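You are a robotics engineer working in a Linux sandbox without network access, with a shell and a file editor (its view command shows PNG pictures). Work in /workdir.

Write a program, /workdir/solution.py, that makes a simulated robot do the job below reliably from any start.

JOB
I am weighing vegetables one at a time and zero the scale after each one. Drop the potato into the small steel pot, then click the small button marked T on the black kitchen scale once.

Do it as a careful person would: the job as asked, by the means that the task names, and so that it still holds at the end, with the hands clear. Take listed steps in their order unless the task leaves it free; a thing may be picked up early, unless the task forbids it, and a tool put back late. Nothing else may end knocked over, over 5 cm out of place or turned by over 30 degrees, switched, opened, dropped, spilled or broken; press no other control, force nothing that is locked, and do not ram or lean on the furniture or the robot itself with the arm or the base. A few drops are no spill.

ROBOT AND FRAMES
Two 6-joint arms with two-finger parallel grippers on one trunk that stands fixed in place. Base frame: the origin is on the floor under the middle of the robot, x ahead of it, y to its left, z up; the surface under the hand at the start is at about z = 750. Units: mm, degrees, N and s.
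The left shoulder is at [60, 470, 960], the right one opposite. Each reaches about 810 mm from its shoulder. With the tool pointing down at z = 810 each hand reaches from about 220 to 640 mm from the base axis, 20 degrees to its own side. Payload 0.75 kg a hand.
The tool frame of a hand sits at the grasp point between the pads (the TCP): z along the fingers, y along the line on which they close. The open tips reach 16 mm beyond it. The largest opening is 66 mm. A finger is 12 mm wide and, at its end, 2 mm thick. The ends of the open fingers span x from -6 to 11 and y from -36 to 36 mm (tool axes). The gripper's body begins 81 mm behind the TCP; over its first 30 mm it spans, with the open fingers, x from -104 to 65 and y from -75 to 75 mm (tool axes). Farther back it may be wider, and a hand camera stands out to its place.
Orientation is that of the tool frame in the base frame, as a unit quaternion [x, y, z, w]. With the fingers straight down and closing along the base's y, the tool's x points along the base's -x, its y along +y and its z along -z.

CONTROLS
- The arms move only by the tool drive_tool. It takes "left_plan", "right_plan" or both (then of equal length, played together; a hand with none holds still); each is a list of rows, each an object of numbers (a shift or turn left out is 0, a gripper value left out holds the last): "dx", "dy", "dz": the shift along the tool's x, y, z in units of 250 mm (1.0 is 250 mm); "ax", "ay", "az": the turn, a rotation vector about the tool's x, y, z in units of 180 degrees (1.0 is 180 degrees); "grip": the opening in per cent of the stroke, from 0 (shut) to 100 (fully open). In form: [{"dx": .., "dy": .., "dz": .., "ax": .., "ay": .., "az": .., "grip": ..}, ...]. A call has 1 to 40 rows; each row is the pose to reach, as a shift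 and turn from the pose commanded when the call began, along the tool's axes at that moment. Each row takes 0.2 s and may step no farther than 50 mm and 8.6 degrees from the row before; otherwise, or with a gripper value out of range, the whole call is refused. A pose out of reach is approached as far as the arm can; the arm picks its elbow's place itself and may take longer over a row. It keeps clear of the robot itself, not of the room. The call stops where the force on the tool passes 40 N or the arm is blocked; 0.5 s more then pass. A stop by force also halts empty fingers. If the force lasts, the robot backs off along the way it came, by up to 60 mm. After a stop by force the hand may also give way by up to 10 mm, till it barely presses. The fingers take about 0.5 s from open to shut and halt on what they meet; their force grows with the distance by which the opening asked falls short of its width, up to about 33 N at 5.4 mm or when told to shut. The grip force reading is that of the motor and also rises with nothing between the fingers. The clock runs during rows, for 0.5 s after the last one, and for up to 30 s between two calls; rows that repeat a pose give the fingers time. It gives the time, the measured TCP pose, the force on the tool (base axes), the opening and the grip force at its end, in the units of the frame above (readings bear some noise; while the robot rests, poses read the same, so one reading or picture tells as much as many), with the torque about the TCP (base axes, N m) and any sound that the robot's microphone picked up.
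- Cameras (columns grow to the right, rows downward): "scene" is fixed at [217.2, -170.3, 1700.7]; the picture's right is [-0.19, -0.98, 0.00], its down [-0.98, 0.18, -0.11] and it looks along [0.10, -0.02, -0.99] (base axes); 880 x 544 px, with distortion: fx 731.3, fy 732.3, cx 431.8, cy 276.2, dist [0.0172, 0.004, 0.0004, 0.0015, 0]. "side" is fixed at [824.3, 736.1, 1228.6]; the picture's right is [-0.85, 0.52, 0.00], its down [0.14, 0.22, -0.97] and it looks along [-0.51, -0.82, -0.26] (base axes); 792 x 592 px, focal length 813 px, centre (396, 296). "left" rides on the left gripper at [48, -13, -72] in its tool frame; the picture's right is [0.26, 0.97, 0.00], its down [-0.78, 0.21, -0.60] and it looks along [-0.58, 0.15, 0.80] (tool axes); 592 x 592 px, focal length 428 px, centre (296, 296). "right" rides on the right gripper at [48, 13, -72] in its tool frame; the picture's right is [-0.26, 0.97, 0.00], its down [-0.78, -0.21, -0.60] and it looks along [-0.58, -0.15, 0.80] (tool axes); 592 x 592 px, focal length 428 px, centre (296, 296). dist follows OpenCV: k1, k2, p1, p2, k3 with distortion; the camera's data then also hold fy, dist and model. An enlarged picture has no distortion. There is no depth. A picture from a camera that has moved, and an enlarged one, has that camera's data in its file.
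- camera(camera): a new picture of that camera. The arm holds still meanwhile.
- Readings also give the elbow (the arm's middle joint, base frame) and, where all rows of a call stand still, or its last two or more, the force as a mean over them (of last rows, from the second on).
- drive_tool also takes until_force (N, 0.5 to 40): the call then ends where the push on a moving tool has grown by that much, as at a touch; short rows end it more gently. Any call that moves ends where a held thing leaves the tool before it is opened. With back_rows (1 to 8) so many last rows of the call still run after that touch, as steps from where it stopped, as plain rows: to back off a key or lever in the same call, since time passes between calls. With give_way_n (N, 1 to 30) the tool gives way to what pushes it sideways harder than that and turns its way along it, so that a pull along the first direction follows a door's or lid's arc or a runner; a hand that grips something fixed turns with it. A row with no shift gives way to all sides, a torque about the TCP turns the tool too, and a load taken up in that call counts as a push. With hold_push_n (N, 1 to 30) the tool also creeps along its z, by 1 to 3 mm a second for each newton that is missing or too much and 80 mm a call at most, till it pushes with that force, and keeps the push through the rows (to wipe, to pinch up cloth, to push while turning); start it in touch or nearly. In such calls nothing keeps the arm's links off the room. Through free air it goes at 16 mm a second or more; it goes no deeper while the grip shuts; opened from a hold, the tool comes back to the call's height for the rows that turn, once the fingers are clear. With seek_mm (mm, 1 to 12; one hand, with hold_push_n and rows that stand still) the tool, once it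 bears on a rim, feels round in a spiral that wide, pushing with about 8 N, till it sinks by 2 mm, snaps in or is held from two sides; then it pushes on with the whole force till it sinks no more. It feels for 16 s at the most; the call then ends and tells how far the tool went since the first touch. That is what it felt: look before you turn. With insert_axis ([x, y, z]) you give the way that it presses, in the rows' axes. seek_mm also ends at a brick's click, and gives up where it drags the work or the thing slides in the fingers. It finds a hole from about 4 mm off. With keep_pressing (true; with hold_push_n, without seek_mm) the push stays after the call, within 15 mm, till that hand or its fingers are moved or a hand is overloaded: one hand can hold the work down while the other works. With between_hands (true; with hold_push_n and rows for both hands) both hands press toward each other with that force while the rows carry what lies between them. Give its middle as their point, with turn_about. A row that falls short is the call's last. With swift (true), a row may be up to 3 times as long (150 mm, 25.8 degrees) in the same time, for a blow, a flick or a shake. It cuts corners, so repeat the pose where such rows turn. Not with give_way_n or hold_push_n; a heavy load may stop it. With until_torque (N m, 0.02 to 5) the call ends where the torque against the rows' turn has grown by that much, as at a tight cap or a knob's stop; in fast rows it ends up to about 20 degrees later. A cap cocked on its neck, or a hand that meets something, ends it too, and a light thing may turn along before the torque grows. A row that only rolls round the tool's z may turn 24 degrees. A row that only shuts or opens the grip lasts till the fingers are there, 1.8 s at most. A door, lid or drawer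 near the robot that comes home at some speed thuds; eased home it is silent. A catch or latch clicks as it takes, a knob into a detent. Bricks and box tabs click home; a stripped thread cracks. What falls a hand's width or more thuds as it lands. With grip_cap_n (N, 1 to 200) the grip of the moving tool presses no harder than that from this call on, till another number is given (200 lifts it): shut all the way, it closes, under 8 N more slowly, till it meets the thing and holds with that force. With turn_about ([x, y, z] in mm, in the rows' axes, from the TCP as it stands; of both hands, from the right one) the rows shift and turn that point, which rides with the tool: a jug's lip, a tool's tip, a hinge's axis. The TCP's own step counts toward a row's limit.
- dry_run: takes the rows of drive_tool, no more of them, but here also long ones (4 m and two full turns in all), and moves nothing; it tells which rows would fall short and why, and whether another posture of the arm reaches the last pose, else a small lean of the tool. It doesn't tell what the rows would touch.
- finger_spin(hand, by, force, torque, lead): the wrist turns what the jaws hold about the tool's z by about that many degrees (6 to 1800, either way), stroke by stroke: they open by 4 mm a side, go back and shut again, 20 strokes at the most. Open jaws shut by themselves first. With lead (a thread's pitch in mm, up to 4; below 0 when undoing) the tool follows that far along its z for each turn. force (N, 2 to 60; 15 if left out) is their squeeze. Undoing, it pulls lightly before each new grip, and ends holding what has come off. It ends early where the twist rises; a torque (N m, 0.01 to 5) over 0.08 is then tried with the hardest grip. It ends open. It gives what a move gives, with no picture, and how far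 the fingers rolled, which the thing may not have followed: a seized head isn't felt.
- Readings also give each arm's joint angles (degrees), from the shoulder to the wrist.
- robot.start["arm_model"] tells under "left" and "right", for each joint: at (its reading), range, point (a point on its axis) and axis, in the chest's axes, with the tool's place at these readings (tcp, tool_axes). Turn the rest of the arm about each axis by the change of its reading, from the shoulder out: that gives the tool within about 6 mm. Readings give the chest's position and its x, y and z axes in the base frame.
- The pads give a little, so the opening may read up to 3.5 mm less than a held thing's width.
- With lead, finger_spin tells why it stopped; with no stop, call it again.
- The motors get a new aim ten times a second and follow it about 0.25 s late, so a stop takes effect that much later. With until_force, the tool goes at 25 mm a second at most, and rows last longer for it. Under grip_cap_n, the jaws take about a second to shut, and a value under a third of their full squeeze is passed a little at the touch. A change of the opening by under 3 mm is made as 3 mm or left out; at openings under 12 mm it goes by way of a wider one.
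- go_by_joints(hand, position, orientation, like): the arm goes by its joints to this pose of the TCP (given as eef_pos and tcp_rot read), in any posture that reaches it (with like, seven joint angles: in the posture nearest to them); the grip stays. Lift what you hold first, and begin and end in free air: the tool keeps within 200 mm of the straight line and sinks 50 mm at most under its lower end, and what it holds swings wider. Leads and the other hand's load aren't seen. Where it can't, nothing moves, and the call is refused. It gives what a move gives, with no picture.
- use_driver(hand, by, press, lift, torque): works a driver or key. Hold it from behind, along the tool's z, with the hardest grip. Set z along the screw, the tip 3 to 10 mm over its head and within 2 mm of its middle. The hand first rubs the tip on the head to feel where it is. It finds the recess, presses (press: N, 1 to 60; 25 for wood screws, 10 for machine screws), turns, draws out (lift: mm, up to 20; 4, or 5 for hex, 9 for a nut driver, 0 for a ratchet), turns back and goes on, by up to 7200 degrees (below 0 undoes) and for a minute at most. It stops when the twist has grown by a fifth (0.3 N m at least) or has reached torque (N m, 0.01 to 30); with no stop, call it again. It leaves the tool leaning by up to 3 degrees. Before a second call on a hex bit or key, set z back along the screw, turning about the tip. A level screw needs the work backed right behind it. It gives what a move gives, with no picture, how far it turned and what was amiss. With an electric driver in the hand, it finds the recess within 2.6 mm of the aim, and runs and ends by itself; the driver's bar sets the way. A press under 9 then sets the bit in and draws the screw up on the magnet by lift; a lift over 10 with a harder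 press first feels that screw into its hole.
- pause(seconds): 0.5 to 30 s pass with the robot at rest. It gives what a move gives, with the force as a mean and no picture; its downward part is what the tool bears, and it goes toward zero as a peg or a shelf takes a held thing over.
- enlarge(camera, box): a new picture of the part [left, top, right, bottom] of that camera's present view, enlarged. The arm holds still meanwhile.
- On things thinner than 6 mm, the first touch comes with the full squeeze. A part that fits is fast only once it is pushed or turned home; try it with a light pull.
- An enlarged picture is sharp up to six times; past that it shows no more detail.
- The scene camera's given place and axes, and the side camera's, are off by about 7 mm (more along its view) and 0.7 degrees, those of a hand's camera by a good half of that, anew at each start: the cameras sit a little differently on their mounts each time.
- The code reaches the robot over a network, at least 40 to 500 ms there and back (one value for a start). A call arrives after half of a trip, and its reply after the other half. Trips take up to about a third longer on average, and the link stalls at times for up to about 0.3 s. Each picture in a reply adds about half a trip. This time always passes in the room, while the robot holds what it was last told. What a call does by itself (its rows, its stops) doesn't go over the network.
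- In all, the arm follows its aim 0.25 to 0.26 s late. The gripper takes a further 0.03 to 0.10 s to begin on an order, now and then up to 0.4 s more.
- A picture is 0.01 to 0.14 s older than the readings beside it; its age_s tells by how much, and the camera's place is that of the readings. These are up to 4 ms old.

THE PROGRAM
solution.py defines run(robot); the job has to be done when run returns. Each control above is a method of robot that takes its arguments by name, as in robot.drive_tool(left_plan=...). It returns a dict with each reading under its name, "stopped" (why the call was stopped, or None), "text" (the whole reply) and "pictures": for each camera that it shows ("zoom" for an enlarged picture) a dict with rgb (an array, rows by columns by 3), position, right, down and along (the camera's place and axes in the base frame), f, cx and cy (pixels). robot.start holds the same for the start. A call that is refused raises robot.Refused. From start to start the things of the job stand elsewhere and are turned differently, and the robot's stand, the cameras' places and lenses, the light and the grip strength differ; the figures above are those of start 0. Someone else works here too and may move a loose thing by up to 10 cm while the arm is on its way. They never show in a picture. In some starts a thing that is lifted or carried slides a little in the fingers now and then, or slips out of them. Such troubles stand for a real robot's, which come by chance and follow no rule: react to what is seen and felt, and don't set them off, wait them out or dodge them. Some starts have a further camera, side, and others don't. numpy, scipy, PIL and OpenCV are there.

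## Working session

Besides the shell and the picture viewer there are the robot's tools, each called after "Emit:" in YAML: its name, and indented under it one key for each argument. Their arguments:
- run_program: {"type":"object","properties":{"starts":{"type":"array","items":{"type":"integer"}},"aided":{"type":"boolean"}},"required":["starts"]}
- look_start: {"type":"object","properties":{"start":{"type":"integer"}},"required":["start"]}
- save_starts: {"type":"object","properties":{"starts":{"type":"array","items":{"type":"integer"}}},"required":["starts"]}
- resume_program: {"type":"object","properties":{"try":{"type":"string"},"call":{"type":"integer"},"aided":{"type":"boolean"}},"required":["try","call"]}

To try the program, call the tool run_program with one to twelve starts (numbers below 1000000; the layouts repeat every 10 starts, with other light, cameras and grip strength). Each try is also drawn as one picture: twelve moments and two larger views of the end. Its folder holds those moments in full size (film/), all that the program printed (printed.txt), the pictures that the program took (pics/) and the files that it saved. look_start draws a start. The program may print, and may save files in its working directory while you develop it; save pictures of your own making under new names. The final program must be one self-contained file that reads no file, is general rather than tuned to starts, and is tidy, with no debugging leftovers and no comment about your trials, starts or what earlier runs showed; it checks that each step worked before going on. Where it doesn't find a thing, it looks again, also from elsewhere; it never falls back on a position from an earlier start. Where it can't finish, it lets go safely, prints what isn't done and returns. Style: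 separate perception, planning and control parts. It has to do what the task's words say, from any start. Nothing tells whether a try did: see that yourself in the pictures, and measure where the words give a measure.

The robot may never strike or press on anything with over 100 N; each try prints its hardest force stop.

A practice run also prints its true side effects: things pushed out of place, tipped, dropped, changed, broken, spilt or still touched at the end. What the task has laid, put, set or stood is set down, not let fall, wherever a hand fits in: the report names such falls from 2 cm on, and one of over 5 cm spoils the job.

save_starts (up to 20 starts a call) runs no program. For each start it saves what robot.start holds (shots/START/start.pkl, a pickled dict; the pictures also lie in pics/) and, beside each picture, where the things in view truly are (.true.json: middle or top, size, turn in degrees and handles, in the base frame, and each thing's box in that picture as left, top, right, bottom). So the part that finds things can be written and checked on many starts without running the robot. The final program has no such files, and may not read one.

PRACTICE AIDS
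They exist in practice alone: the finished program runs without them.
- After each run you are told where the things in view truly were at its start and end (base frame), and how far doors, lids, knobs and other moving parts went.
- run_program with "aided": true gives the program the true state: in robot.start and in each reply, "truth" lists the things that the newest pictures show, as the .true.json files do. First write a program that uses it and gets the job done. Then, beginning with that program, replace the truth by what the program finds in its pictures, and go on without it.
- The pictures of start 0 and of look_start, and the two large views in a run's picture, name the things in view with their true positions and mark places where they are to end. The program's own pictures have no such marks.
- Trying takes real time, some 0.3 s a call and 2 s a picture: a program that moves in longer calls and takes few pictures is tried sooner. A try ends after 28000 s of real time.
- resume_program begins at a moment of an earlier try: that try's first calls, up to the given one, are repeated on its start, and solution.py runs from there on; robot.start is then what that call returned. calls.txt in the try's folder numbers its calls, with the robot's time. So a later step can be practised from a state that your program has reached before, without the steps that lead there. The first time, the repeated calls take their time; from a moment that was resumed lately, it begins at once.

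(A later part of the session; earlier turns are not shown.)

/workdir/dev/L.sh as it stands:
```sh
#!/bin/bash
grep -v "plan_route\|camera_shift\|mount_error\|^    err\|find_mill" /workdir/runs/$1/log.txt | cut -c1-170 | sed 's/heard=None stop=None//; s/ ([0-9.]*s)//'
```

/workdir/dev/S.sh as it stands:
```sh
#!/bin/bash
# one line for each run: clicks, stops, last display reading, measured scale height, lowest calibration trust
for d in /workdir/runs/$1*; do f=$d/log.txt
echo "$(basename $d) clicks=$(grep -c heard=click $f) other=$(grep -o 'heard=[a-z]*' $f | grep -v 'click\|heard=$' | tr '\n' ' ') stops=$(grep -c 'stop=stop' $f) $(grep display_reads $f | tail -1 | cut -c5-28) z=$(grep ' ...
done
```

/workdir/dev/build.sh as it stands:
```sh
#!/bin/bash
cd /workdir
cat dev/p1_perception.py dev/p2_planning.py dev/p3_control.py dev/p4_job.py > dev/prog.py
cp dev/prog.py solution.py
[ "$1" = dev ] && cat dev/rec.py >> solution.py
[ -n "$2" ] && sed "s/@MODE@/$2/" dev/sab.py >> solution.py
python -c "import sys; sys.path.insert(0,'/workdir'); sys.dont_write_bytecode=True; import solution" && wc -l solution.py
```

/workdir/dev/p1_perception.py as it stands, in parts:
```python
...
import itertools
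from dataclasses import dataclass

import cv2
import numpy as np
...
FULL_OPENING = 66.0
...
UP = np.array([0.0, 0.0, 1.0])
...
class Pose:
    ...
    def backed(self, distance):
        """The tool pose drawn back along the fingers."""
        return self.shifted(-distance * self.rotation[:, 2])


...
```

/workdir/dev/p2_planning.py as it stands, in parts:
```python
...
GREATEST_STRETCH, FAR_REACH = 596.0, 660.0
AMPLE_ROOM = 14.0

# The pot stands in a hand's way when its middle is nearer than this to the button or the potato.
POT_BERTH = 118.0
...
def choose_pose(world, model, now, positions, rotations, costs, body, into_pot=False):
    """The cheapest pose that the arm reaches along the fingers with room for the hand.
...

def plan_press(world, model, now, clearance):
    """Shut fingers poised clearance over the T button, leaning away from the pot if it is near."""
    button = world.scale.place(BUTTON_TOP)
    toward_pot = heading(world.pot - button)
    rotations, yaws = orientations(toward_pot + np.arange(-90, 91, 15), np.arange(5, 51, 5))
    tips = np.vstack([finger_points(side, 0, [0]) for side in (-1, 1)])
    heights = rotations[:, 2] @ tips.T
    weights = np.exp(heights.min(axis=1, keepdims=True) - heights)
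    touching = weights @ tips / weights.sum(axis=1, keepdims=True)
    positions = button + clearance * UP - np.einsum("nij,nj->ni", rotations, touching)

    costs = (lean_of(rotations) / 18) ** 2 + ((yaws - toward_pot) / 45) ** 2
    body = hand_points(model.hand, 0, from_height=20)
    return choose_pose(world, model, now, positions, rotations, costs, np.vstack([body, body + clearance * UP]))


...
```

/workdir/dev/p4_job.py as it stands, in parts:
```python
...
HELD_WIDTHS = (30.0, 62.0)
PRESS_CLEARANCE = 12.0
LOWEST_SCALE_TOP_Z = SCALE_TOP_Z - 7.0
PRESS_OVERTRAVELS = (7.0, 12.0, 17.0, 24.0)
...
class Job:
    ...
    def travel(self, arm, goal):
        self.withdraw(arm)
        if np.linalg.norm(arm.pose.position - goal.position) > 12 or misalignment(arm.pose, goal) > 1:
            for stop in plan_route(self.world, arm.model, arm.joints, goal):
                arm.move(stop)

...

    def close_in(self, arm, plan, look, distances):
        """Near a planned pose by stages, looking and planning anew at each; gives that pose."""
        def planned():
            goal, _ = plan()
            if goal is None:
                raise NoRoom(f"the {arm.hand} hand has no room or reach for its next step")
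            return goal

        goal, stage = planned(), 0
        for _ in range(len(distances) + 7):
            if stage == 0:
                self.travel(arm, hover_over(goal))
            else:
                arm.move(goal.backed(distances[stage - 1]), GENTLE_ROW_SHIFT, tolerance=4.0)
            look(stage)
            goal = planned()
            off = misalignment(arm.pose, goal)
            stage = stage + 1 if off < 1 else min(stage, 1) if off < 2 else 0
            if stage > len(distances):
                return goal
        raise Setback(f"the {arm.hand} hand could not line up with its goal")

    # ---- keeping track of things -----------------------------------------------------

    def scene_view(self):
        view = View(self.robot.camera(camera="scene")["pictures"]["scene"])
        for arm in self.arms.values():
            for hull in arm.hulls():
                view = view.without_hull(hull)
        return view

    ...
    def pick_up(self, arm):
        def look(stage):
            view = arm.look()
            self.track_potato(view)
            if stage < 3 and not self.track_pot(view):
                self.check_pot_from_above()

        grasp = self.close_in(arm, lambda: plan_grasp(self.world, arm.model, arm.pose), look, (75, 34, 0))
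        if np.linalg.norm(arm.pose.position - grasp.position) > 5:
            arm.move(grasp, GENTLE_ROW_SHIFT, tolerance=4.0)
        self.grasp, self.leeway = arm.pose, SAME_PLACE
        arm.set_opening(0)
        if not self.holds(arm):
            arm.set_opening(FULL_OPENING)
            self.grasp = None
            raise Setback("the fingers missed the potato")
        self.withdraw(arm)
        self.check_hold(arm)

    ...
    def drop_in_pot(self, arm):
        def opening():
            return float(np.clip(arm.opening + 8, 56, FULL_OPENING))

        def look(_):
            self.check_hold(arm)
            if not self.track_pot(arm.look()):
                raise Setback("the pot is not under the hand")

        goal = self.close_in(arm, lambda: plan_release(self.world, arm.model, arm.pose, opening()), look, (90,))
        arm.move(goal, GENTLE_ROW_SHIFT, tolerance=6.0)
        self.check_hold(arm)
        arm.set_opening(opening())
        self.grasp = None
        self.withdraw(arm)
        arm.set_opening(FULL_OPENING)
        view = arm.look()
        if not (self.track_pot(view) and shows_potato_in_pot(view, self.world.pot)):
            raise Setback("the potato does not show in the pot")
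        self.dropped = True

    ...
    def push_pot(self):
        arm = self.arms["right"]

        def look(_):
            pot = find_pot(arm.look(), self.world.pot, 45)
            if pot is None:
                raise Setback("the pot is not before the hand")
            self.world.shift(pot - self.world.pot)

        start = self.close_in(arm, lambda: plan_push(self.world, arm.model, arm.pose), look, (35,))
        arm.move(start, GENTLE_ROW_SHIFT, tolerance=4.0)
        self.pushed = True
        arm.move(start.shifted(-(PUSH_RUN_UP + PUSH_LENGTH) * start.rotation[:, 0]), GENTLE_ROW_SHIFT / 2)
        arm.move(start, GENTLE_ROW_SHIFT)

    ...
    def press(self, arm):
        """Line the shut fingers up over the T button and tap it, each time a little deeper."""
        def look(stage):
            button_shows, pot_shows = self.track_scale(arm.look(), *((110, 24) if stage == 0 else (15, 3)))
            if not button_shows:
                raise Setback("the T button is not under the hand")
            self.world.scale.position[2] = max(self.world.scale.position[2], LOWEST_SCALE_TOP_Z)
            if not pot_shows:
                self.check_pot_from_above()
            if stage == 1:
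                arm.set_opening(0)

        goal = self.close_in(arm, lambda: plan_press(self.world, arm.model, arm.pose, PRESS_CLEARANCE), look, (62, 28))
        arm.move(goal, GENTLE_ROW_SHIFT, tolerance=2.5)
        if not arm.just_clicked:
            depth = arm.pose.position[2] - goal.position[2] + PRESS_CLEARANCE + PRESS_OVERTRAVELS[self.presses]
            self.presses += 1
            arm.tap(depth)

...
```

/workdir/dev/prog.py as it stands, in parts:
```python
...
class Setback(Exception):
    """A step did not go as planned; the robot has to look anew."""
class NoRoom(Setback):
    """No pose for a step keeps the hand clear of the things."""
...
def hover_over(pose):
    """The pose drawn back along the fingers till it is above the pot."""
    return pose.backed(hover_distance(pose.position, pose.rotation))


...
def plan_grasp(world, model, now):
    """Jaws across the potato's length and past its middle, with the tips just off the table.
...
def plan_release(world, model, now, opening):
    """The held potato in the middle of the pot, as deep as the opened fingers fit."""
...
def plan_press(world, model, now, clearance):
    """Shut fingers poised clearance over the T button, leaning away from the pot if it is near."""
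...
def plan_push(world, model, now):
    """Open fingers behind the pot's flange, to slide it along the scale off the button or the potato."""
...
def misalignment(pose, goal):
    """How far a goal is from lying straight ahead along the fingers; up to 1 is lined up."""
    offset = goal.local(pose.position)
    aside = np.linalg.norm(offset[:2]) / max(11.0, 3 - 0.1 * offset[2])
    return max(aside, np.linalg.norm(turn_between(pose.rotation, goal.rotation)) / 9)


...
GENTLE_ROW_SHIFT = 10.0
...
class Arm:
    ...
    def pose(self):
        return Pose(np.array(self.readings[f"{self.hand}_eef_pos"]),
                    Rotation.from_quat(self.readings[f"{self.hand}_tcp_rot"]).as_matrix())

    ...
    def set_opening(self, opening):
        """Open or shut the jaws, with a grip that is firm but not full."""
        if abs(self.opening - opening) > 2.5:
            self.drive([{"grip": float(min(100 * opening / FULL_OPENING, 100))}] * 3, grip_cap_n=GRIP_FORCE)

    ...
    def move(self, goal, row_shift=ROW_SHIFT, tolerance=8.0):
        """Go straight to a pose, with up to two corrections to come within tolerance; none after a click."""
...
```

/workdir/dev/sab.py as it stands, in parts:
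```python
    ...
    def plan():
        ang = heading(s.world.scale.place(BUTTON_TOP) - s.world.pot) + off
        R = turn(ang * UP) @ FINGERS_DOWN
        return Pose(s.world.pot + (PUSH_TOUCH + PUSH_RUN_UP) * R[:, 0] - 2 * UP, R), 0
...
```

Emit:
run_program:
  starts: [54888]
  aided: false

```text
start 54888: the program ran to its end; ended at 153 s after 56 calls; force stops 0; side effects: none; picture: runs/023_start54888/film.png
truly, at the start (base frame, mm): potato middle [433.0, -23.0, 772.0], turned 12.0 degrees; small steel pot middle [438.0, -160.0, 808.0], turned -90.0 degrees; kitchen scale tare button middle [334.0, -215.0, 769.0], slid to -0.0 (shut 0.0, open 2.0); kitchen scale middle [420.0, -160.0, 759.0], turned -90.0 degrees; spice mill crank middle [566.0, -200.0, 909.0], turned to 0.0 degrees (shut 0.0, open 360.0); steel plate middle [530.0, -440.0, 762.0], turned 102.0 degrees
truly, at the end (base frame, mm): potato middle [429.0, -152.0, 794.0], turned 14.0 degrees; small steel pot middle [438.0, -160.0, 808.0], turned -90.0 degrees; kitchen scale tare button middle [334.0, -215.0, 769.0], slid to -0.0 (shut 0.0, open 2.0); spice mill crank middle [566.0, -200.0, 909.0], turned to 0.0 degrees (shut 0.0, open 360.0); steel plate middle [530.0, -440.0, 762.0], turned 102.0 degrees; kitchen scale middle [420.0, -160.0, 759.0], turned -90.0 degrees; steel bowl middle [580.0, -490.0, 773.0], turned 157.0 degrees; box spice mill middle [630.0, -200.0, 816.0], turned 180.0 degrees
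truly, parts that move: kitchen scale tare button slides from 0 (shut) to 2 (open) mm: -0 at the start, -0 to -0 on the way, -0 at the end; spice mill crank turns from 0 (shut) to 360 (open) degrees: 0 at the start, 0 to 0 on the way, 0 at the end; spice mill drawer slides from 0 (shut) to 70 (open) mm: 0 at the start, 0 to 0 on the way, 0 at the end
Looking again: the potato is off its expected place.
Done: the potato is in the pot and the T button was clicked once.
```

```bash
cd /workdir && dev/L.sh 023_start54888 | grep -v "drive_tool\|right rows\|left rows" | head -70
```

```text
  [3] camera {'camera': 'scene'}
    find_pot: [ 446.7 -154.6  849.7]
    find_scale_case: [ 430.  -154.1  767.5] yaw 0.3
    shows_potato_in_pot: False
    find_potato: [441.7 -15.8 772.1] yaw 34.2
    plan_grasp: [444.8 -12.2 775.7] yaw 42 lean 15 roll -8 cost 3.9
    plan_grasp: [439.9 -19.2 773.9] yaw -116 lean 5 roll 5 cost 8.1
    plan_grasp: [439.9 -19.2 773.9] yaw -116 lean 5 roll 5 cost 8.1
  [6] camera {'camera': 'right'}
    find_potato: [424.4 -14.7 772. ] yaw 29.4
Looking again: the potato is off its expected place.
  [9] camera {'camera': 'scene'}
    find_pot: [ 446.7 -154.5  849.4]
    find_scale_case: [ 430.1 -154.1  767.5] yaw 0.3
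    shows_potato_in_pot: False
    find_potato: [441.8 -15.9 772.1] yaw 34.2
    plan_grasp: [427.6 -11.3 774. ] yaw 42 lean 20 roll -6 cost 3.2
    plan_grasp: [422.6 -18.1 774.1] yaw -116 lean 5 roll 5 cost 8.5
    plan_grasp: [422.6 -18.1 774.1] yaw -116 lean 5 roll 5 cost 8.5
  [12] camera {'camera': 'right'}
    find_potato: [424.  -14.7 771.9] yaw 29.5
    find_pot: [ 436.4 -154.5  844.6]
    plan_grasp: [425.1 -12.6 779.6] yaw 23 lean 20 roll -12 cost 9.0
  [14] camera {'camera': 'right'}
    find_potato: [420.2 -17.5 771.5] yaw 34.6
    find_pot: [ 428.1 -153.8  846.5]
    plan_grasp: [418.4 -20.9 773.5] yaw -115 lean 5 roll 5 cost 9.1
  [17] camera {'camera': 'right'}
    find_potato: [423.4 -14.5 771.8] yaw 29.5
    find_pot: [ 437.2 -151.   848.1]
    plan_grasp: [412.3 -17.  778.3] yaw -167 lean 20 roll 13 cost 11.2
  [21] camera {'camera': 'right'}
    find_potato: [421.5 -15.7 771.7] yaw 30.2
    find_pot: [ 436.  -152.1  848. ]
    plan_grasp: [415.6 -15.2 778.2] yaw -166 lean 20 roll 13 cost 7.6
  [23] camera {'camera': 'right'}
    find_potato: [425.2 -18.  771.5] yaw 29.6
    find_pot: None
  [24] camera {'camera': 'scene'}
    find_pot: [ 448.2 -154.7  847.6]
    plan_grasp: [419.3 -17.4 777.9] yaw -167 lean 20 roll 13 cost 7.5
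  [26] camera {'camera': 'right'}
    find_potato: [427.2 -18.8 771.4] yaw 28.6
    find_pot: None
  [27] camera {'camera': 'scene'}
    find_pot: [ 448.9 -154.7  846.6]
    plan_grasp: [421.3 -18.3 777.7] yaw -168 lean 20 roll 13 cost 7.5
  [29] camera {'camera': 'right'}
    find_potato: [429.  -18.8 771.1] yaw 26.9
    plan_grasp: [422.9 -18.5 778.7] yaw -160 lean 20 roll 15 cost 9.5
    plan_release: [ 439.8 -155.9  828. ] yaw -168 lean 0 roll 0 cost 2.7
  [33] camera {'camera': 'right'}
    find_pot: [ 433.6 -153.6  848.9]
    plan_release: [ 429.9 -154.4  828.9] yaw -168 lean 0 roll 0 cost 1.8
  [35] camera {'camera': 'right'}
    find_pot: [ 433.8 -153.3  848.5]
    plan_release: [ 430.1 -154.1  828.5] yaw -168 lean 0 roll 0 cost 1.8
  [41] camera {'camera': 'right'}
    find_pot: [ 433.6 -153.5  848.6]
    shows_potato_in_pot: True
    plan_press: [ 334.8 -210.6  798.9] yaw 30 lean 5 roll -0 cost 2.0
  [44] camera {'camera': 'right'}
    find_pot: [ 433.5 -154.3  849. ]
    find_scale: [ 413.3 -150.8  770.5] yaw 0.5
    plan_press: [ 331.1 -205.   801.9] yaw 26 lean 5 roll 0 cost 0.4
  [46] camera {'camera': 'right'}
    find_pot: [ 436.7 -158.1  848.3]
    find_scale: [ 416.3 -154.3  769.6] yaw 0.1
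    plan_press: [ 333.7 -208.   801. ] yaw 26 lean 5 roll 0 cost 0.3
  [49] camera {'camera': 'right'}
```

```bash
cd /workdir && python - <<'EOF'
p='dev/p4_job.py'
s=open(p).read()
old=s[s.index('    def close_in('):s.index('    # ---- keeping track of things')]
new='''    def close_in(self, arm, plan, look, distances):
        """Near a planned pose by stages, looking and planning anew at each; gives that pose.

        From the second look on, a plan starts from the last goal, lest the hand waver between equals.
        """
        def planned(now):
            goal, _ = plan(self.world, arm.model, now)
            if goal is None:
                raise NoRoom(f"the {arm.hand} hand has no room or reach for its next step")
            return goal

        goal, stage = planned(arm.pose), 0
        for earlier_looks in range(len(distances) + 7):
            if stage == 0:
                self.travel(arm, hover_over(goal))
            else:
                arm.move(goal.backed(distances[stage - 1]), GENTLE_ROW_SHIFT, tolerance=4.0)
            look(stage)
            goal = planned(goal if earlier_looks else arm.pose)
            off = misalignment(arm.pose, goal)
            stage = stage + 1 if off < 1 else min(stage, 1) if off < 2 else 0
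            if stage > len(distances):
                return goal
        raise Setback(f"the {arm.hand} hand could not line up with its goal")

'''
s=s.replace(old,new)
def rep(a,b):
    global s
    assert s.count(a)==1,a
    s=s.replace(a,b)
rep('self.close_in(arm, lambda: plan_grasp(self.world, arm.model, arm.pose), look, (75, 34, 0))','self.close_in(arm, plan_grasp, look, (75, 34, 0))')
rep('''        def opening():
            return float(np.clip(arm.opening + 8, 56, FULL_OPENING))

''','''        opening = float(np.clip(arm.opening + 8, 56, FULL_OPENING))

''')
rep('self.close_in(arm, lambda: plan_release(self.world, arm.model, arm.pose, opening()), look, (90,))','self.close_in(arm, partial(plan_release, opening=opening), look, (90,))')
rep('arm.set_opening(opening())','arm.set_opening(opening)')
rep('self.close_in(arm, lambda: plan_push(self.world, arm.model, arm.pose), look, (35,))','self.close_in(arm, plan_push, look, (35,))')
rep('self.close_in(arm, lambda: plan_press(self.world, arm.model, arm.pose, PRESS_CLEARANCE), look, (62, 28))','self.close_in(arm, partial(plan_press, clearance=PRESS_CLEARANCE), look, (62, 28))')
open(p,'w').write(s)
p='dev/p1_perception.py'
s=open(p).read()
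rep('from dataclasses import dataclass\n','from dataclasses import dataclass\nfrom functools import partial\n')
open(p,'w').write(s)
EOF
grep -h "right rows" runs/017_*/log.txt | awk '{for(i=1;i<=NF;i++) if($i ~ /^open=/) print $i}' | sed 's/open=//' | awk '$1>25 && $1<62 {printf "%d\n",$1}' | sort -n | uniq -c | tr '\n' ' '; echo; grep "right rows" runs/023_*/log.txt | awk '{for(i=1;i<=NF;i++) if($i ~ /^open=/) printf "%s ", $i}'; echo; dev/build.sh dev
```

```text
      9 46       2 47      12 48      25 49      12 50       9 51       1 52       1 53       4 55       8 56       7 57       6 58       2 59 
open=65.9 open=65.9 open=65.9 open=65.9 open=65.9 open=65.9 open=65.9 open=65.9 open=65.9 open=65.9 open=65.9 open=65.9 open=65.9 open=65.9 open=65.9 open=65.9 open=51.7 open=51.7 open=51.7 open=51.7 open=51.7 open=51.7 open=59.7 open=59.7 open=65.5 open=65.5 open=65.5 open=65.5 open=0.0 open=0.0 open=0.0 open=0.0 open=0.0 open=65.5 open=65.5 
1547 solution.py
```

```bash
cd /workdir && python - <<'EOF'
def edit(p, pairs):
    s=open(p).read()
    for a,b in pairs:
        assert s.count(a)==1,a
        s=s.replace(a,b)
    open(p,'w').write(s)
edit('dev/p1_perception.py',[('from functools import partial\n','')])
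edit('dev/p4_job.py',[
 ('''        opening = float(np.clip(arm.opening + 8, 56, FULL_OPENING))

''','''        def opening():
            return float(np.clip(arm.opening + 8, 56, FULL_OPENING))

'''),
 ('partial(plan_release, opening=opening)','lambda world, model, now: plan_release(world, model, now, opening())'),
 ('arm.set_opening(opening)','arm.set_opening(opening())'),
 ('partial(plan_press, clearance=PRESS_CLEARANCE)','plan_press'),
 ('PRESS_CLEARANCE = 12.0\n',''),
])
edit('dev/p2_planning.py',[
 ('AMPLE_ROOM = 14.0\n','AMPLE_ROOM = 14.0\nPRESS_CLEARANCE = 12.0\n'),
 ('''def plan_press(world, model, now, clearance):
    """Shut fingers poised clearance over the T button''','''def plan_press(world, model, now):
    """Shut fingers poised just over the T button'''),
 ('positions = button + clearance * UP','positions = button + PRESS_CLEARANCE * UP'),
 ('''    return choose_pose(world, model, now, positions, rotations, costs, np.vstack([body, body + clearance * UP]))''',
  '''    body = np.vstack([body, body + PRESS_CLEARANCE * UP])
    return choose_pose(world, model, now, positions, rotations, costs, body)'''),
])
EOF
dev/build.sh && diff dev/final_run021_022.txt solution.py; awk 'length>120' solution.py; python -m pyflakes solution.py 2>&1 | head; dev/build.sh dev
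```

```text
1497 solution.py
696a697
> PRESS_CLEARANCE = 12.0
954,955c955,956
< def plan_press(world, model, now, clearance):
<     """Shut fingers poised clearance over the T button, leaning away from the pot if it is near."""
---
> def plan_press(world, model, now):
>     """Shut fingers poised just over the T button, leaning away from the pot if it is near."""
963c964
<     positions = button + clearance * UP - np.einsum("nij,nj->ni", rotations, touching)
---
>     positions = button + PRESS_CLEARANCE * UP - np.einsum("nij,nj->ni", rotations, touching)
967c968,969
<     return choose_pose(world, model, now, positions, rotations, costs, np.vstack([body, body + clearance * UP]))
---
>     body = np.vstack([body, body + PRESS_CLEARANCE * UP])
>     return choose_pose(world, model, now, positions, rotations, costs, body)
1141d1142
< PRESS_CLEARANCE = 12.0
1188,1190c1189,1194
<         """Near a planned pose by stages, looking and planning anew at each; gives that pose."""
<         def planned():
<             goal, _ = plan()
---
>         """Near a planned pose by stages, looking and planning anew at each; gives that pose.
> 
>         From the second look on, a plan starts from the last goal, lest the hand waver between equals.
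>         """
>         def planned(now):
>             goal, _ = plan(self.world, arm.model, now)
1195,1196c1199,1200
<         goal, stage = planned(), 0
<         for _ in range(len(distances) + 7):
---
>         goal, stage = planned(arm.pose), 0
>         for earlier_looks in range(len(distances) + 7):
1202c1206
<             goal = planned()
---
>             goal = planned(goal if earlier_looks else arm.pose)
1300c1304
<         grasp = self.close_in(arm, lambda: plan_grasp(self.world, arm.model, arm.pose), look, (75, 34, 0))
---
>         grasp = self.close_in(arm, plan_grasp, look, (75, 34, 0))
1334c1338
<         goal = self.close_in(arm, lambda: plan_release(self.world, arm.model, arm.pose, opening()), look, (90,))
---
>         goal = self.close_in(arm, lambda world, model, now: plan_release(world, model, now, opening()), look, (90,))
1382c1386
<         start = self.close_in(arm, lambda: plan_push(self.world, arm.model, arm.pose), look, (35,))
---
>         start = self.close_in(arm, plan_push, look, (35,))
1426c1430
<         goal = self.close_in(arm, lambda: plan_press(self.world, arm.model, arm.pose, PRESS_CLEARANCE), look, (62, 28))
---
>         goal = self.close_in(arm, plan_press, look, (62, 28))
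python3.13: No module named pyflakes
1548 solution.py
```

Emit:
run_program:
  starts: [54888,78,80,88,90,83]
  aided: false

```text
start 54888: the program ran to its end; ended at 133 s after 52 calls; force stops 0; side effects: none; picture: runs/024_start54888/film.png
truly, at the start (base frame, mm): potato middle [433.0, -23.0, 772.0], turned 12.0 degrees; small steel pot middle [438.0, -160.0, 808.0], turned -90.0 degrees; kitchen scale tare button middle [334.0, -215.0, 769.0], slid to -0.0 (shut 0.0, open 2.0); kitchen scale middle [420.0, -160.0, 759.0], turned -90.0 degrees; spice mill crank middle [566.0, -200.0, 909.0], turned to 0.0 degrees (shut 0.0, open 360.0); steel plate middle [530.0, -440.0, 762.0], turned 102.0 degrees
truly, at the end (base frame, mm): potato middle [440.0, -170.0, 795.0], turned 15.0 degrees; small steel pot middle [438.0, -160.0, 808.0], turned -90.0 degrees; kitchen scale tare button middle [334.0, -215.0, 769.0], slid to -0.0 (shut 0.0, open 2.0); spice mill crank middle [566.0, -200.0, 909.0], turned to 0.0 degrees (shut 0.0, open 360.0); steel plate middle [530.0, -440.0, 762.0], turned 102.0 degrees; kitchen scale middle [420.0, -160.0, 759.0], turned -90.0 degrees; steel bowl middle [580.0, -490.0, 773.0], turned 157.0 degrees; box spice mill middle [630.0, -200.0, 816.0], turned 180.0 degrees
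truly, parts that move: kitchen scale tare button slides from 0 (shut) to 2 (open) mm: -0 at the start, -0 to -0 on the way, -0 at the end; spice mill crank turns from 0 (shut) to 360 (open) degrees: 0 at the start, 0 to 0 on the way, 0 at the end; spice mill drawer slides from 0 (shut) to 70 (open) mm: 0 at the start, 0 to 0 on the way, 0 at the end
Looking again: the potato is off its expected place.
Done: the potato is in the pot and the T button was clicked once.

start 78: the program ran to its end; ended at 121 s after 52 calls; force stops 0; side effects: none; picture: runs/024_start78/film.png
truly, at the start (base frame, mm): potato middle [433.0, -23.0, 772.0], turned 12.0 degrees; small steel pot middle [438.0, -160.0, 808.0], turned -90.0 degrees; kitchen scale tare button middle [334.0, -215.0, 769.0], slid to -0.0 (shut 0.0, open 2.0); spice mill crank middle [566.0, -200.0, 909.0], turned to 0.0 degrees (shut 0.0, open 360.0); kitchen scale middle [420.0, -160.0, 759.0], turned -90.0 degrees; steel plate middle [530.0, -440.0, 762.0], turned 102.0 degrees; steel bowl middle [580.0, -490.0, 773.0], turned 157.0 degrees; box spice mill middle [630.0, -200.0, 816.0], turned 180.0 degrees; spice mill drawer middle [630.0, -178.0, 774.0], slid to 0.0 (shut 0.0, open 70.0)
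truly, at the end (base frame, mm): potato middle [441.0, -171.0, 795.0], turned 16.0 degrees; small steel pot middle [438.0, -160.0, 808.0], turned -90.0 degrees; kitchen scale tare button middle [334.0, -215.0, 769.0], slid to -0.0 (shut 0.0, open 2.0); spice mill crank middle [566.0, -200.0, 909.0], turned to 0.0 degrees (shut 0.0, open 360.0); steel plate middle [530.0, -440.0, 762.0], turned 102.0 degrees; kitchen scale middle [420.0, -160.0, 759.0], turned -90.0 degrees; steel bowl middle [580.0, -490.0, 773.0], turned 157.0 degrees; box spice mill middle [630.0, -200.0, 816.0], turned 180.0 degrees
truly, parts that move: kitchen scale tare button slides from 0 (shut) to 2 (open) mm: -0 at the start, -0 to -0 on the way, -0 at the end; spice mill crank turns from 0 (shut) to 360 (open) degrees: 0 at the start, 0 to 0 on the way, 0 at the end; spice mill drawer slides from 0 (shut) to 70 (open) mm: 0 at the start, 0 to 0 on the way, 0 at the end
Looking again: the potato is off its expected place.
Done: the potato is in the pot and the T button was clicked once.

start 80: the program ran to its end; ended at 72 s after 45 calls; force stops 0; side effects: none; picture: runs/024_start80/film.png
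truly, at the start (base frame, mm): potato middle [404.0, -23.0, 772.0], turned -169.0 degrees; small steel pot middle [438.0, -160.0, 808.0], turned -90.0 degrees; kitchen scale tare button middle [334.0, -215.0, 769.0], slid to -0.0 (shut 0.0, open 2.0); spice mill crank middle [566.0, -200.0, 909.0], turned to 0.0 degrees (shut 0.0, open 360.0); kitchen scale middle [420.0, -160.0, 759.0], turned -90.0 degrees; steel plate middle [530.0, -440.0, 762.0], turned 102.0 degrees; steel bowl middle [580.0, -490.0, 773.0], turned 157.0 degrees; box spice mill middle [630.0, -200.0, 816.0], turned 180.0 degrees
truly, at the end (base frame, mm): potato middle [449.0, -173.0, 795.0], turned -157.0 degrees; small steel pot middle [438.0, -160.0, 808.0], turned -90.0 degrees; kitchen scale tare button middle [334.0, -215.0, 769.0], slid to -0.0 (shut 0.0, open 2.0); spice mill crank middle [566.0, -200.0, 909.0], turned to 0.0 degrees (shut 0.0, open 360.0); steel plate middle [530.0, -440.0, 762.0], turned 102.0 degrees; kitchen scale middle [420.0, -160.0, 759.0], turned -90.0 degrees; steel bowl middle [580.0, -490.0, 773.0], turned 157.0 degrees; box spice mill middle [630.0, -200.0, 816.0], turned 180.0 degrees
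truly, parts that move: kitchen scale tare button slides from 0 (shut) to 2 (open) mm: -0 at the start, -0 to -0 on the way, -0 at the end; spice mill crank turns from 0 (shut) to 360 (open) degrees: 0 at the start, 0 to 0 on the way, 0 at the end; spice mill drawer slides from 0 (shut) to 70 (open) mm: 0 at the start, 0 to 0 on the way, 0 at the end
Done: the potato is in the pot and the T button was clicked once.

start 88: the program ran to its end; ended at 86 s after 42 calls; force stops 0; side effects: none; picture: runs/024_start88/film.png
truly, at the start (base frame, mm): potato middle [433.0, -23.0, 772.0], turned 12.0 degrees; small steel pot middle [438.0, -160.0, 808.0], turned -90.0 degrees; kitchen scale tare button middle [334.0, -215.0, 769.0], slid to -0.0 (shut 0.0, open 2.0); spice mill crank middle [566.0, -200.0, 909.0], turned to 0.0 degrees (shut 0.0, open 360.0); kitchen scale middle [420.0, -160.0, 759.0], turned -90.0 degrees
truly, at the end (base frame, mm): potato middle [447.0, -175.0, 795.0], turned 33.0 degrees; small steel pot middle [438.0, -160.0, 808.0], turned -90.0 degrees; kitchen scale tare button middle [334.0, -215.0, 769.0], slid to -0.0 (shut 0.0, open 2.0); spice mill crank middle [566.0, -200.0, 909.0], turned to 0.0 degrees (shut 0.0, open 360.0); steel plate middle [530.0, -440.0, 762.0], turned 102.0 degrees; kitchen scale middle [420.0, -160.0, 759.0], turned -90.0 degrees; steel bowl middle [580.0, -490.0, 773.0], turned 157.0 degrees; box spice mill middle [630.0, -200.0, 816.0], turned 180.0 degrees
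truly, parts that move: kitchen scale tare button slides from 0 (shut) to 2 (open) mm: -0 at the start, -0 to -0 on the way, -0 at the end; spice mill crank turns from 0 (shut) to 360 (open) degrees: 0 at the start, 0 to 0 on the way, 0 at the end; spice mill drawer slides from 0 (shut) to 70 (open) mm: 0 at the start, 0 to 0 on the way, 0 at the end
Done: the potato is in the pot and the T button was clicked once.

start 90: the program ran to its end; ended at 98 s after 52 calls; force stops 0; side effects: none; picture: runs/024_start90/film.png
truly, at the start (base frame, mm): potato middle [404.0, -23.0, 772.0], turned -170.0 degrees; small steel pot middle [438.0, -160.0, 808.0], turned -90.0 degrees; kitchen scale tare button middle [334.0, -215.0, 769.0], slid to -0.0 (shut 0.0, open 2.0); spice mill crank middle [566.0, -200.0, 909.0], turned to 0.0 degrees (shut 0.0, open 360.0); kitchen scale middle [420.0, -160.0, 759.0], turned -90.0 degrees; steel plate middle [530.0, -440.0, 762.0], turned 102.0 degrees; box spice mill middle [630.0, -200.0, 816.0], turned 180.0 degrees; steel bowl middle [580.0, -490.0, 773.0], turned 157.0 degrees
truly, at the end (base frame, mm): potato middle [434.0, -175.0, 795.0], turned -143.0 degrees; small steel pot middle [438.0, -160.0, 808.0], turned -90.0 degrees; kitchen scale tare button middle [334.0, -215.0, 769.0], slid to -0.0 (shut 0.0, open 2.0); spice mill crank middle [566.0, -200.0, 909.0], turned to 0.0 degrees (shut 0.0, open 360.0); steel plate middle [530.0, -440.0, 762.0], turned 102.0 degrees; kitchen scale middle [420.0, -160.0, 759.0], turned -90.0 degrees; steel bowl middle [580.0, -490.0, 773.0], turned 157.0 degrees; box spice mill middle [630.0, -200.0, 816.0], turned 180.0 degrees
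truly, parts that move: kitchen scale tare button slides from 0 (shut) to 2 (open) mm: -0 at the start, -0 to -0 on the way, -0 at the end; spice mill crank turns from 0 (shut) to 360 (open) degrees: 0 at the start, 0 to 0 on the way, 0 at the end; spice mill drawer slides from 0 (shut) to 70 (open) mm: 0 at the start, 0 to 0 on the way, 0 at the end
Looking again: the potato is off its expected place.
Done: the potato is in the pot and the T button was clicked once.

start 83: the program ran to its end; ended at 66 s after 39 calls; force stops 0; side effects: none; picture: runs/024_start83/film.png
truly, at the start (base frame, mm): potato middle [378.0, 33.0, 772.0], turned 15.0 degrees; small steel pot middle [388.0, -110.0, 808.0], turned -90.0 degrees; kitchen scale tare button middle [284.0, -165.0, 769.0], slid to -0.0 (shut 0.0, open 2.0); spice mill crank middle [516.0, -150.0, 909.0], turned to 0.0 degrees (shut 0.0, open 360.0); kitchen scale middle [370.0, -110.0, 759.0], turned -90.0 degrees; box spice mill middle [580.0, -150.0, 816.0], turned 180.0 degrees; spice mill drawer middle [580.0, -128.0, 774.0], slid to 0.0 (shut 0.0, open 70.0); steel plate middle [480.0, -390.0, 762.0], turned 102.0 degrees
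truly, at the end (base frame, mm): potato middle [383.0, -114.0, 794.0], turned 17.0 degrees; small steel pot middle [388.0, -110.0, 808.0], turned -90.0 degrees; kitchen scale tare button middle [284.0, -165.0, 769.0], slid to -0.0 (shut 0.0, open 2.0); spice mill crank middle [516.0, -150.0, 909.0], turned to 0.0 degrees (shut 0.0, open 360.0); steel plate middle [480.0, -390.0, 762.0], turned 102.0 degrees; steel bowl middle [530.0, -440.0, 773.0], turned 157.0 degrees; kitchen scale middle [370.0, -110.0, 759.0], turned -90.0 degrees; box spice mill middle [580.0, -150.0, 816.0], turned 180.0 degrees; spice mill drawer middle [580.0, -128.0, 774.0], slid to 0.0 (shut 0.0, open 70.0)
truly, parts that move: kitchen scale tare button slides from 0 (shut) to 2 (open) mm: -0 at the start, -0 to -0 on the way, -0 at the end; spice mill crank turns from 0 (shut) to 360 (open) degrees: 0 at the start, 0 to 0 on the way, 0 at the end; spice mill drawer slides from 0 (shut) to 70 (open) mm: 0 at the start, 0 to 0 on the way, 0 at the end
Done: the potato is in the pot and the T button was clicked once.
```

```bash
cd /workdir && dev/S.sh 024; for s in 54888 78; do echo "== $s"; dev/L.sh 024_start$s | grep "plan_grasp\|Looking\|find_potato" | cut -c1-90; done; dev/build.sh && grep -n "_Rec\|pickle\|open(\|start [0-9]\|trial\b" solution.py
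```

```text
024_start54888 clicks=1 other= stops=0 display_reads_zero: True z=770 770 768 769  trust=0.97 looks=18
024_start78 clicks=1 other= stops=0 display_reads_zero: True z=767 768 766 768  trust=0.98 looks=18
024_start80 clicks=1 other= stops=0 display_reads_zero: True z=767 766 766 766  trust=0.95 looks=17
024_start83 clicks=1 other= stops=0 display_reads_zero: True z=764 765 765 765  trust=0.98 looks=15
024_start88 clicks=1 other= stops=0 display_reads_zero: True z=771 769 768 771  trust=0.95 looks=15
024_start90 clicks=1 other= stops=0 display_reads_zero: True z=768 767 767 769  trust=1.0 looks=19
== 54888
    find_potato: [441.7 -15.8 772.1] yaw 34.2
    plan_grasp: [444.8 -12.2 775.7] yaw 42 lean 15 roll -8 cost 4.0
    plan_grasp: [439.9 -19.2 773.9] yaw -116 lean 5 roll 5 cost 8.1
    plan_grasp: [439.9 -19.2 773.9] yaw -116 lean 5 roll 5 cost 8.1
    find_potato: [424.5 -14.8 772. ] yaw 29.7
Looking again: the potato is off its expected place.
    find_potato: [441.8 -15.9 772.1] yaw 34.4
    plan_grasp: [427.7 -11.4 773.9] yaw 42 lean 20 roll -6 cost 3.2
    plan_grasp: [422.7 -18.2 774.1] yaw -116 lean 5 roll 5 cost 8.3
    plan_grasp: [422.7 -18.2 774.1] yaw -116 lean 5 roll 5 cost 8.3
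    find_potato: [423.7 -14.6 771.9] yaw 29.7
    plan_grasp: [412.6 -17.1 778.4] yaw -167 lean 20 roll 13 cost 11.2
    find_potato: [421.5 -16.4 771.7] yaw 30.2
    plan_grasp: [415.6 -15.9 778.2] yaw -166 lean 20 roll 13 cost 7.5
    find_potato: [425.1 -18.1 771.5] yaw 29.5
    plan_grasp: [419.2 -17.6 778. ] yaw -167 lean 20 roll 13 cost 7.4
    find_potato: [427.3 -18.8 771.4] yaw 28.7
    plan_grasp: [421.4 -18.2 777.7] yaw -168 lean 20 roll 13 cost 7.4
    find_potato: [428.9 -19.  771.2] yaw 26.9
    plan_grasp: [422.8 -18.8 778.7] yaw -160 lean 20 roll 15 cost 9.4
== 78
    find_potato: [432.3 -26.8 772. ] yaw 34.1
    plan_grasp: [435.6 -22.3 776.9] yaw 41 lean 20 roll -11 cost 4.6
    plan_grasp: [430.4 -30.1 774.1] yaw -116 lean 5 roll 5 cost 8.2
    plan_grasp: [430.4 -30.1 774.1] yaw -116 lean 5 roll 5 cost 8.2
    find_potato: [422.1 -14.8 771.9] yaw 29.4
Looking again: the potato is off its expected place.
    find_potato: [432.1 -26.9 772. ] yaw 33.4
    plan_grasp: [425.4 -11.3 774.1] yaw 41 lean 20 roll -6 cost 3.2
    plan_grasp: [420.5 -18.3 773.8] yaw -117 lean 5 roll -4 cost 10.5
    plan_grasp: [420.5 -18.3 773.8] yaw -117 lean 5 roll -4 cost 10.5
    find_potato: [423.2 -14.2 772.2] yaw 29.5
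    plan_grasp: [413.  -17.7 778. ] yaw -159 lean 15 roll 12 cost 10.2
    find_potato: [421.6 -13.8 771.7] yaw 29.9
    plan_grasp: [416.9 -14.8 775.9] yaw -158 lean 15 roll 9 cost 6.4
    find_potato: [425.7 -17.4 771.6] yaw 29.3
    plan_grasp: [420.7 -17.9 777.4] yaw -159 lean 15 roll 11 cost 5.4
    find_potato: [427.6 -17.6 771.4] yaw 27.9
    plan_grasp: [422.9 -18.5 775.2] yaw -160 lean 15 roll 8 cost 5.9
    find_potato: [429.9 -18.1 771.2] yaw 25.3
    plan_grasp: [425.2 -18.9 774.7] yaw -163 lean 15 roll 8 cost 6.4
1497 solution.py
317:        def misses(trial):
318:            across = ((view.remounted(trial).project(points) - edges) * normals).sum(axis=1)
319:            return np.r_[across * marked, trial / MOUNT_DOUBT]
432:        pixels = np.array([view.project(pose_for(trial).place(outline[found, :3])) for trial in trials])
```

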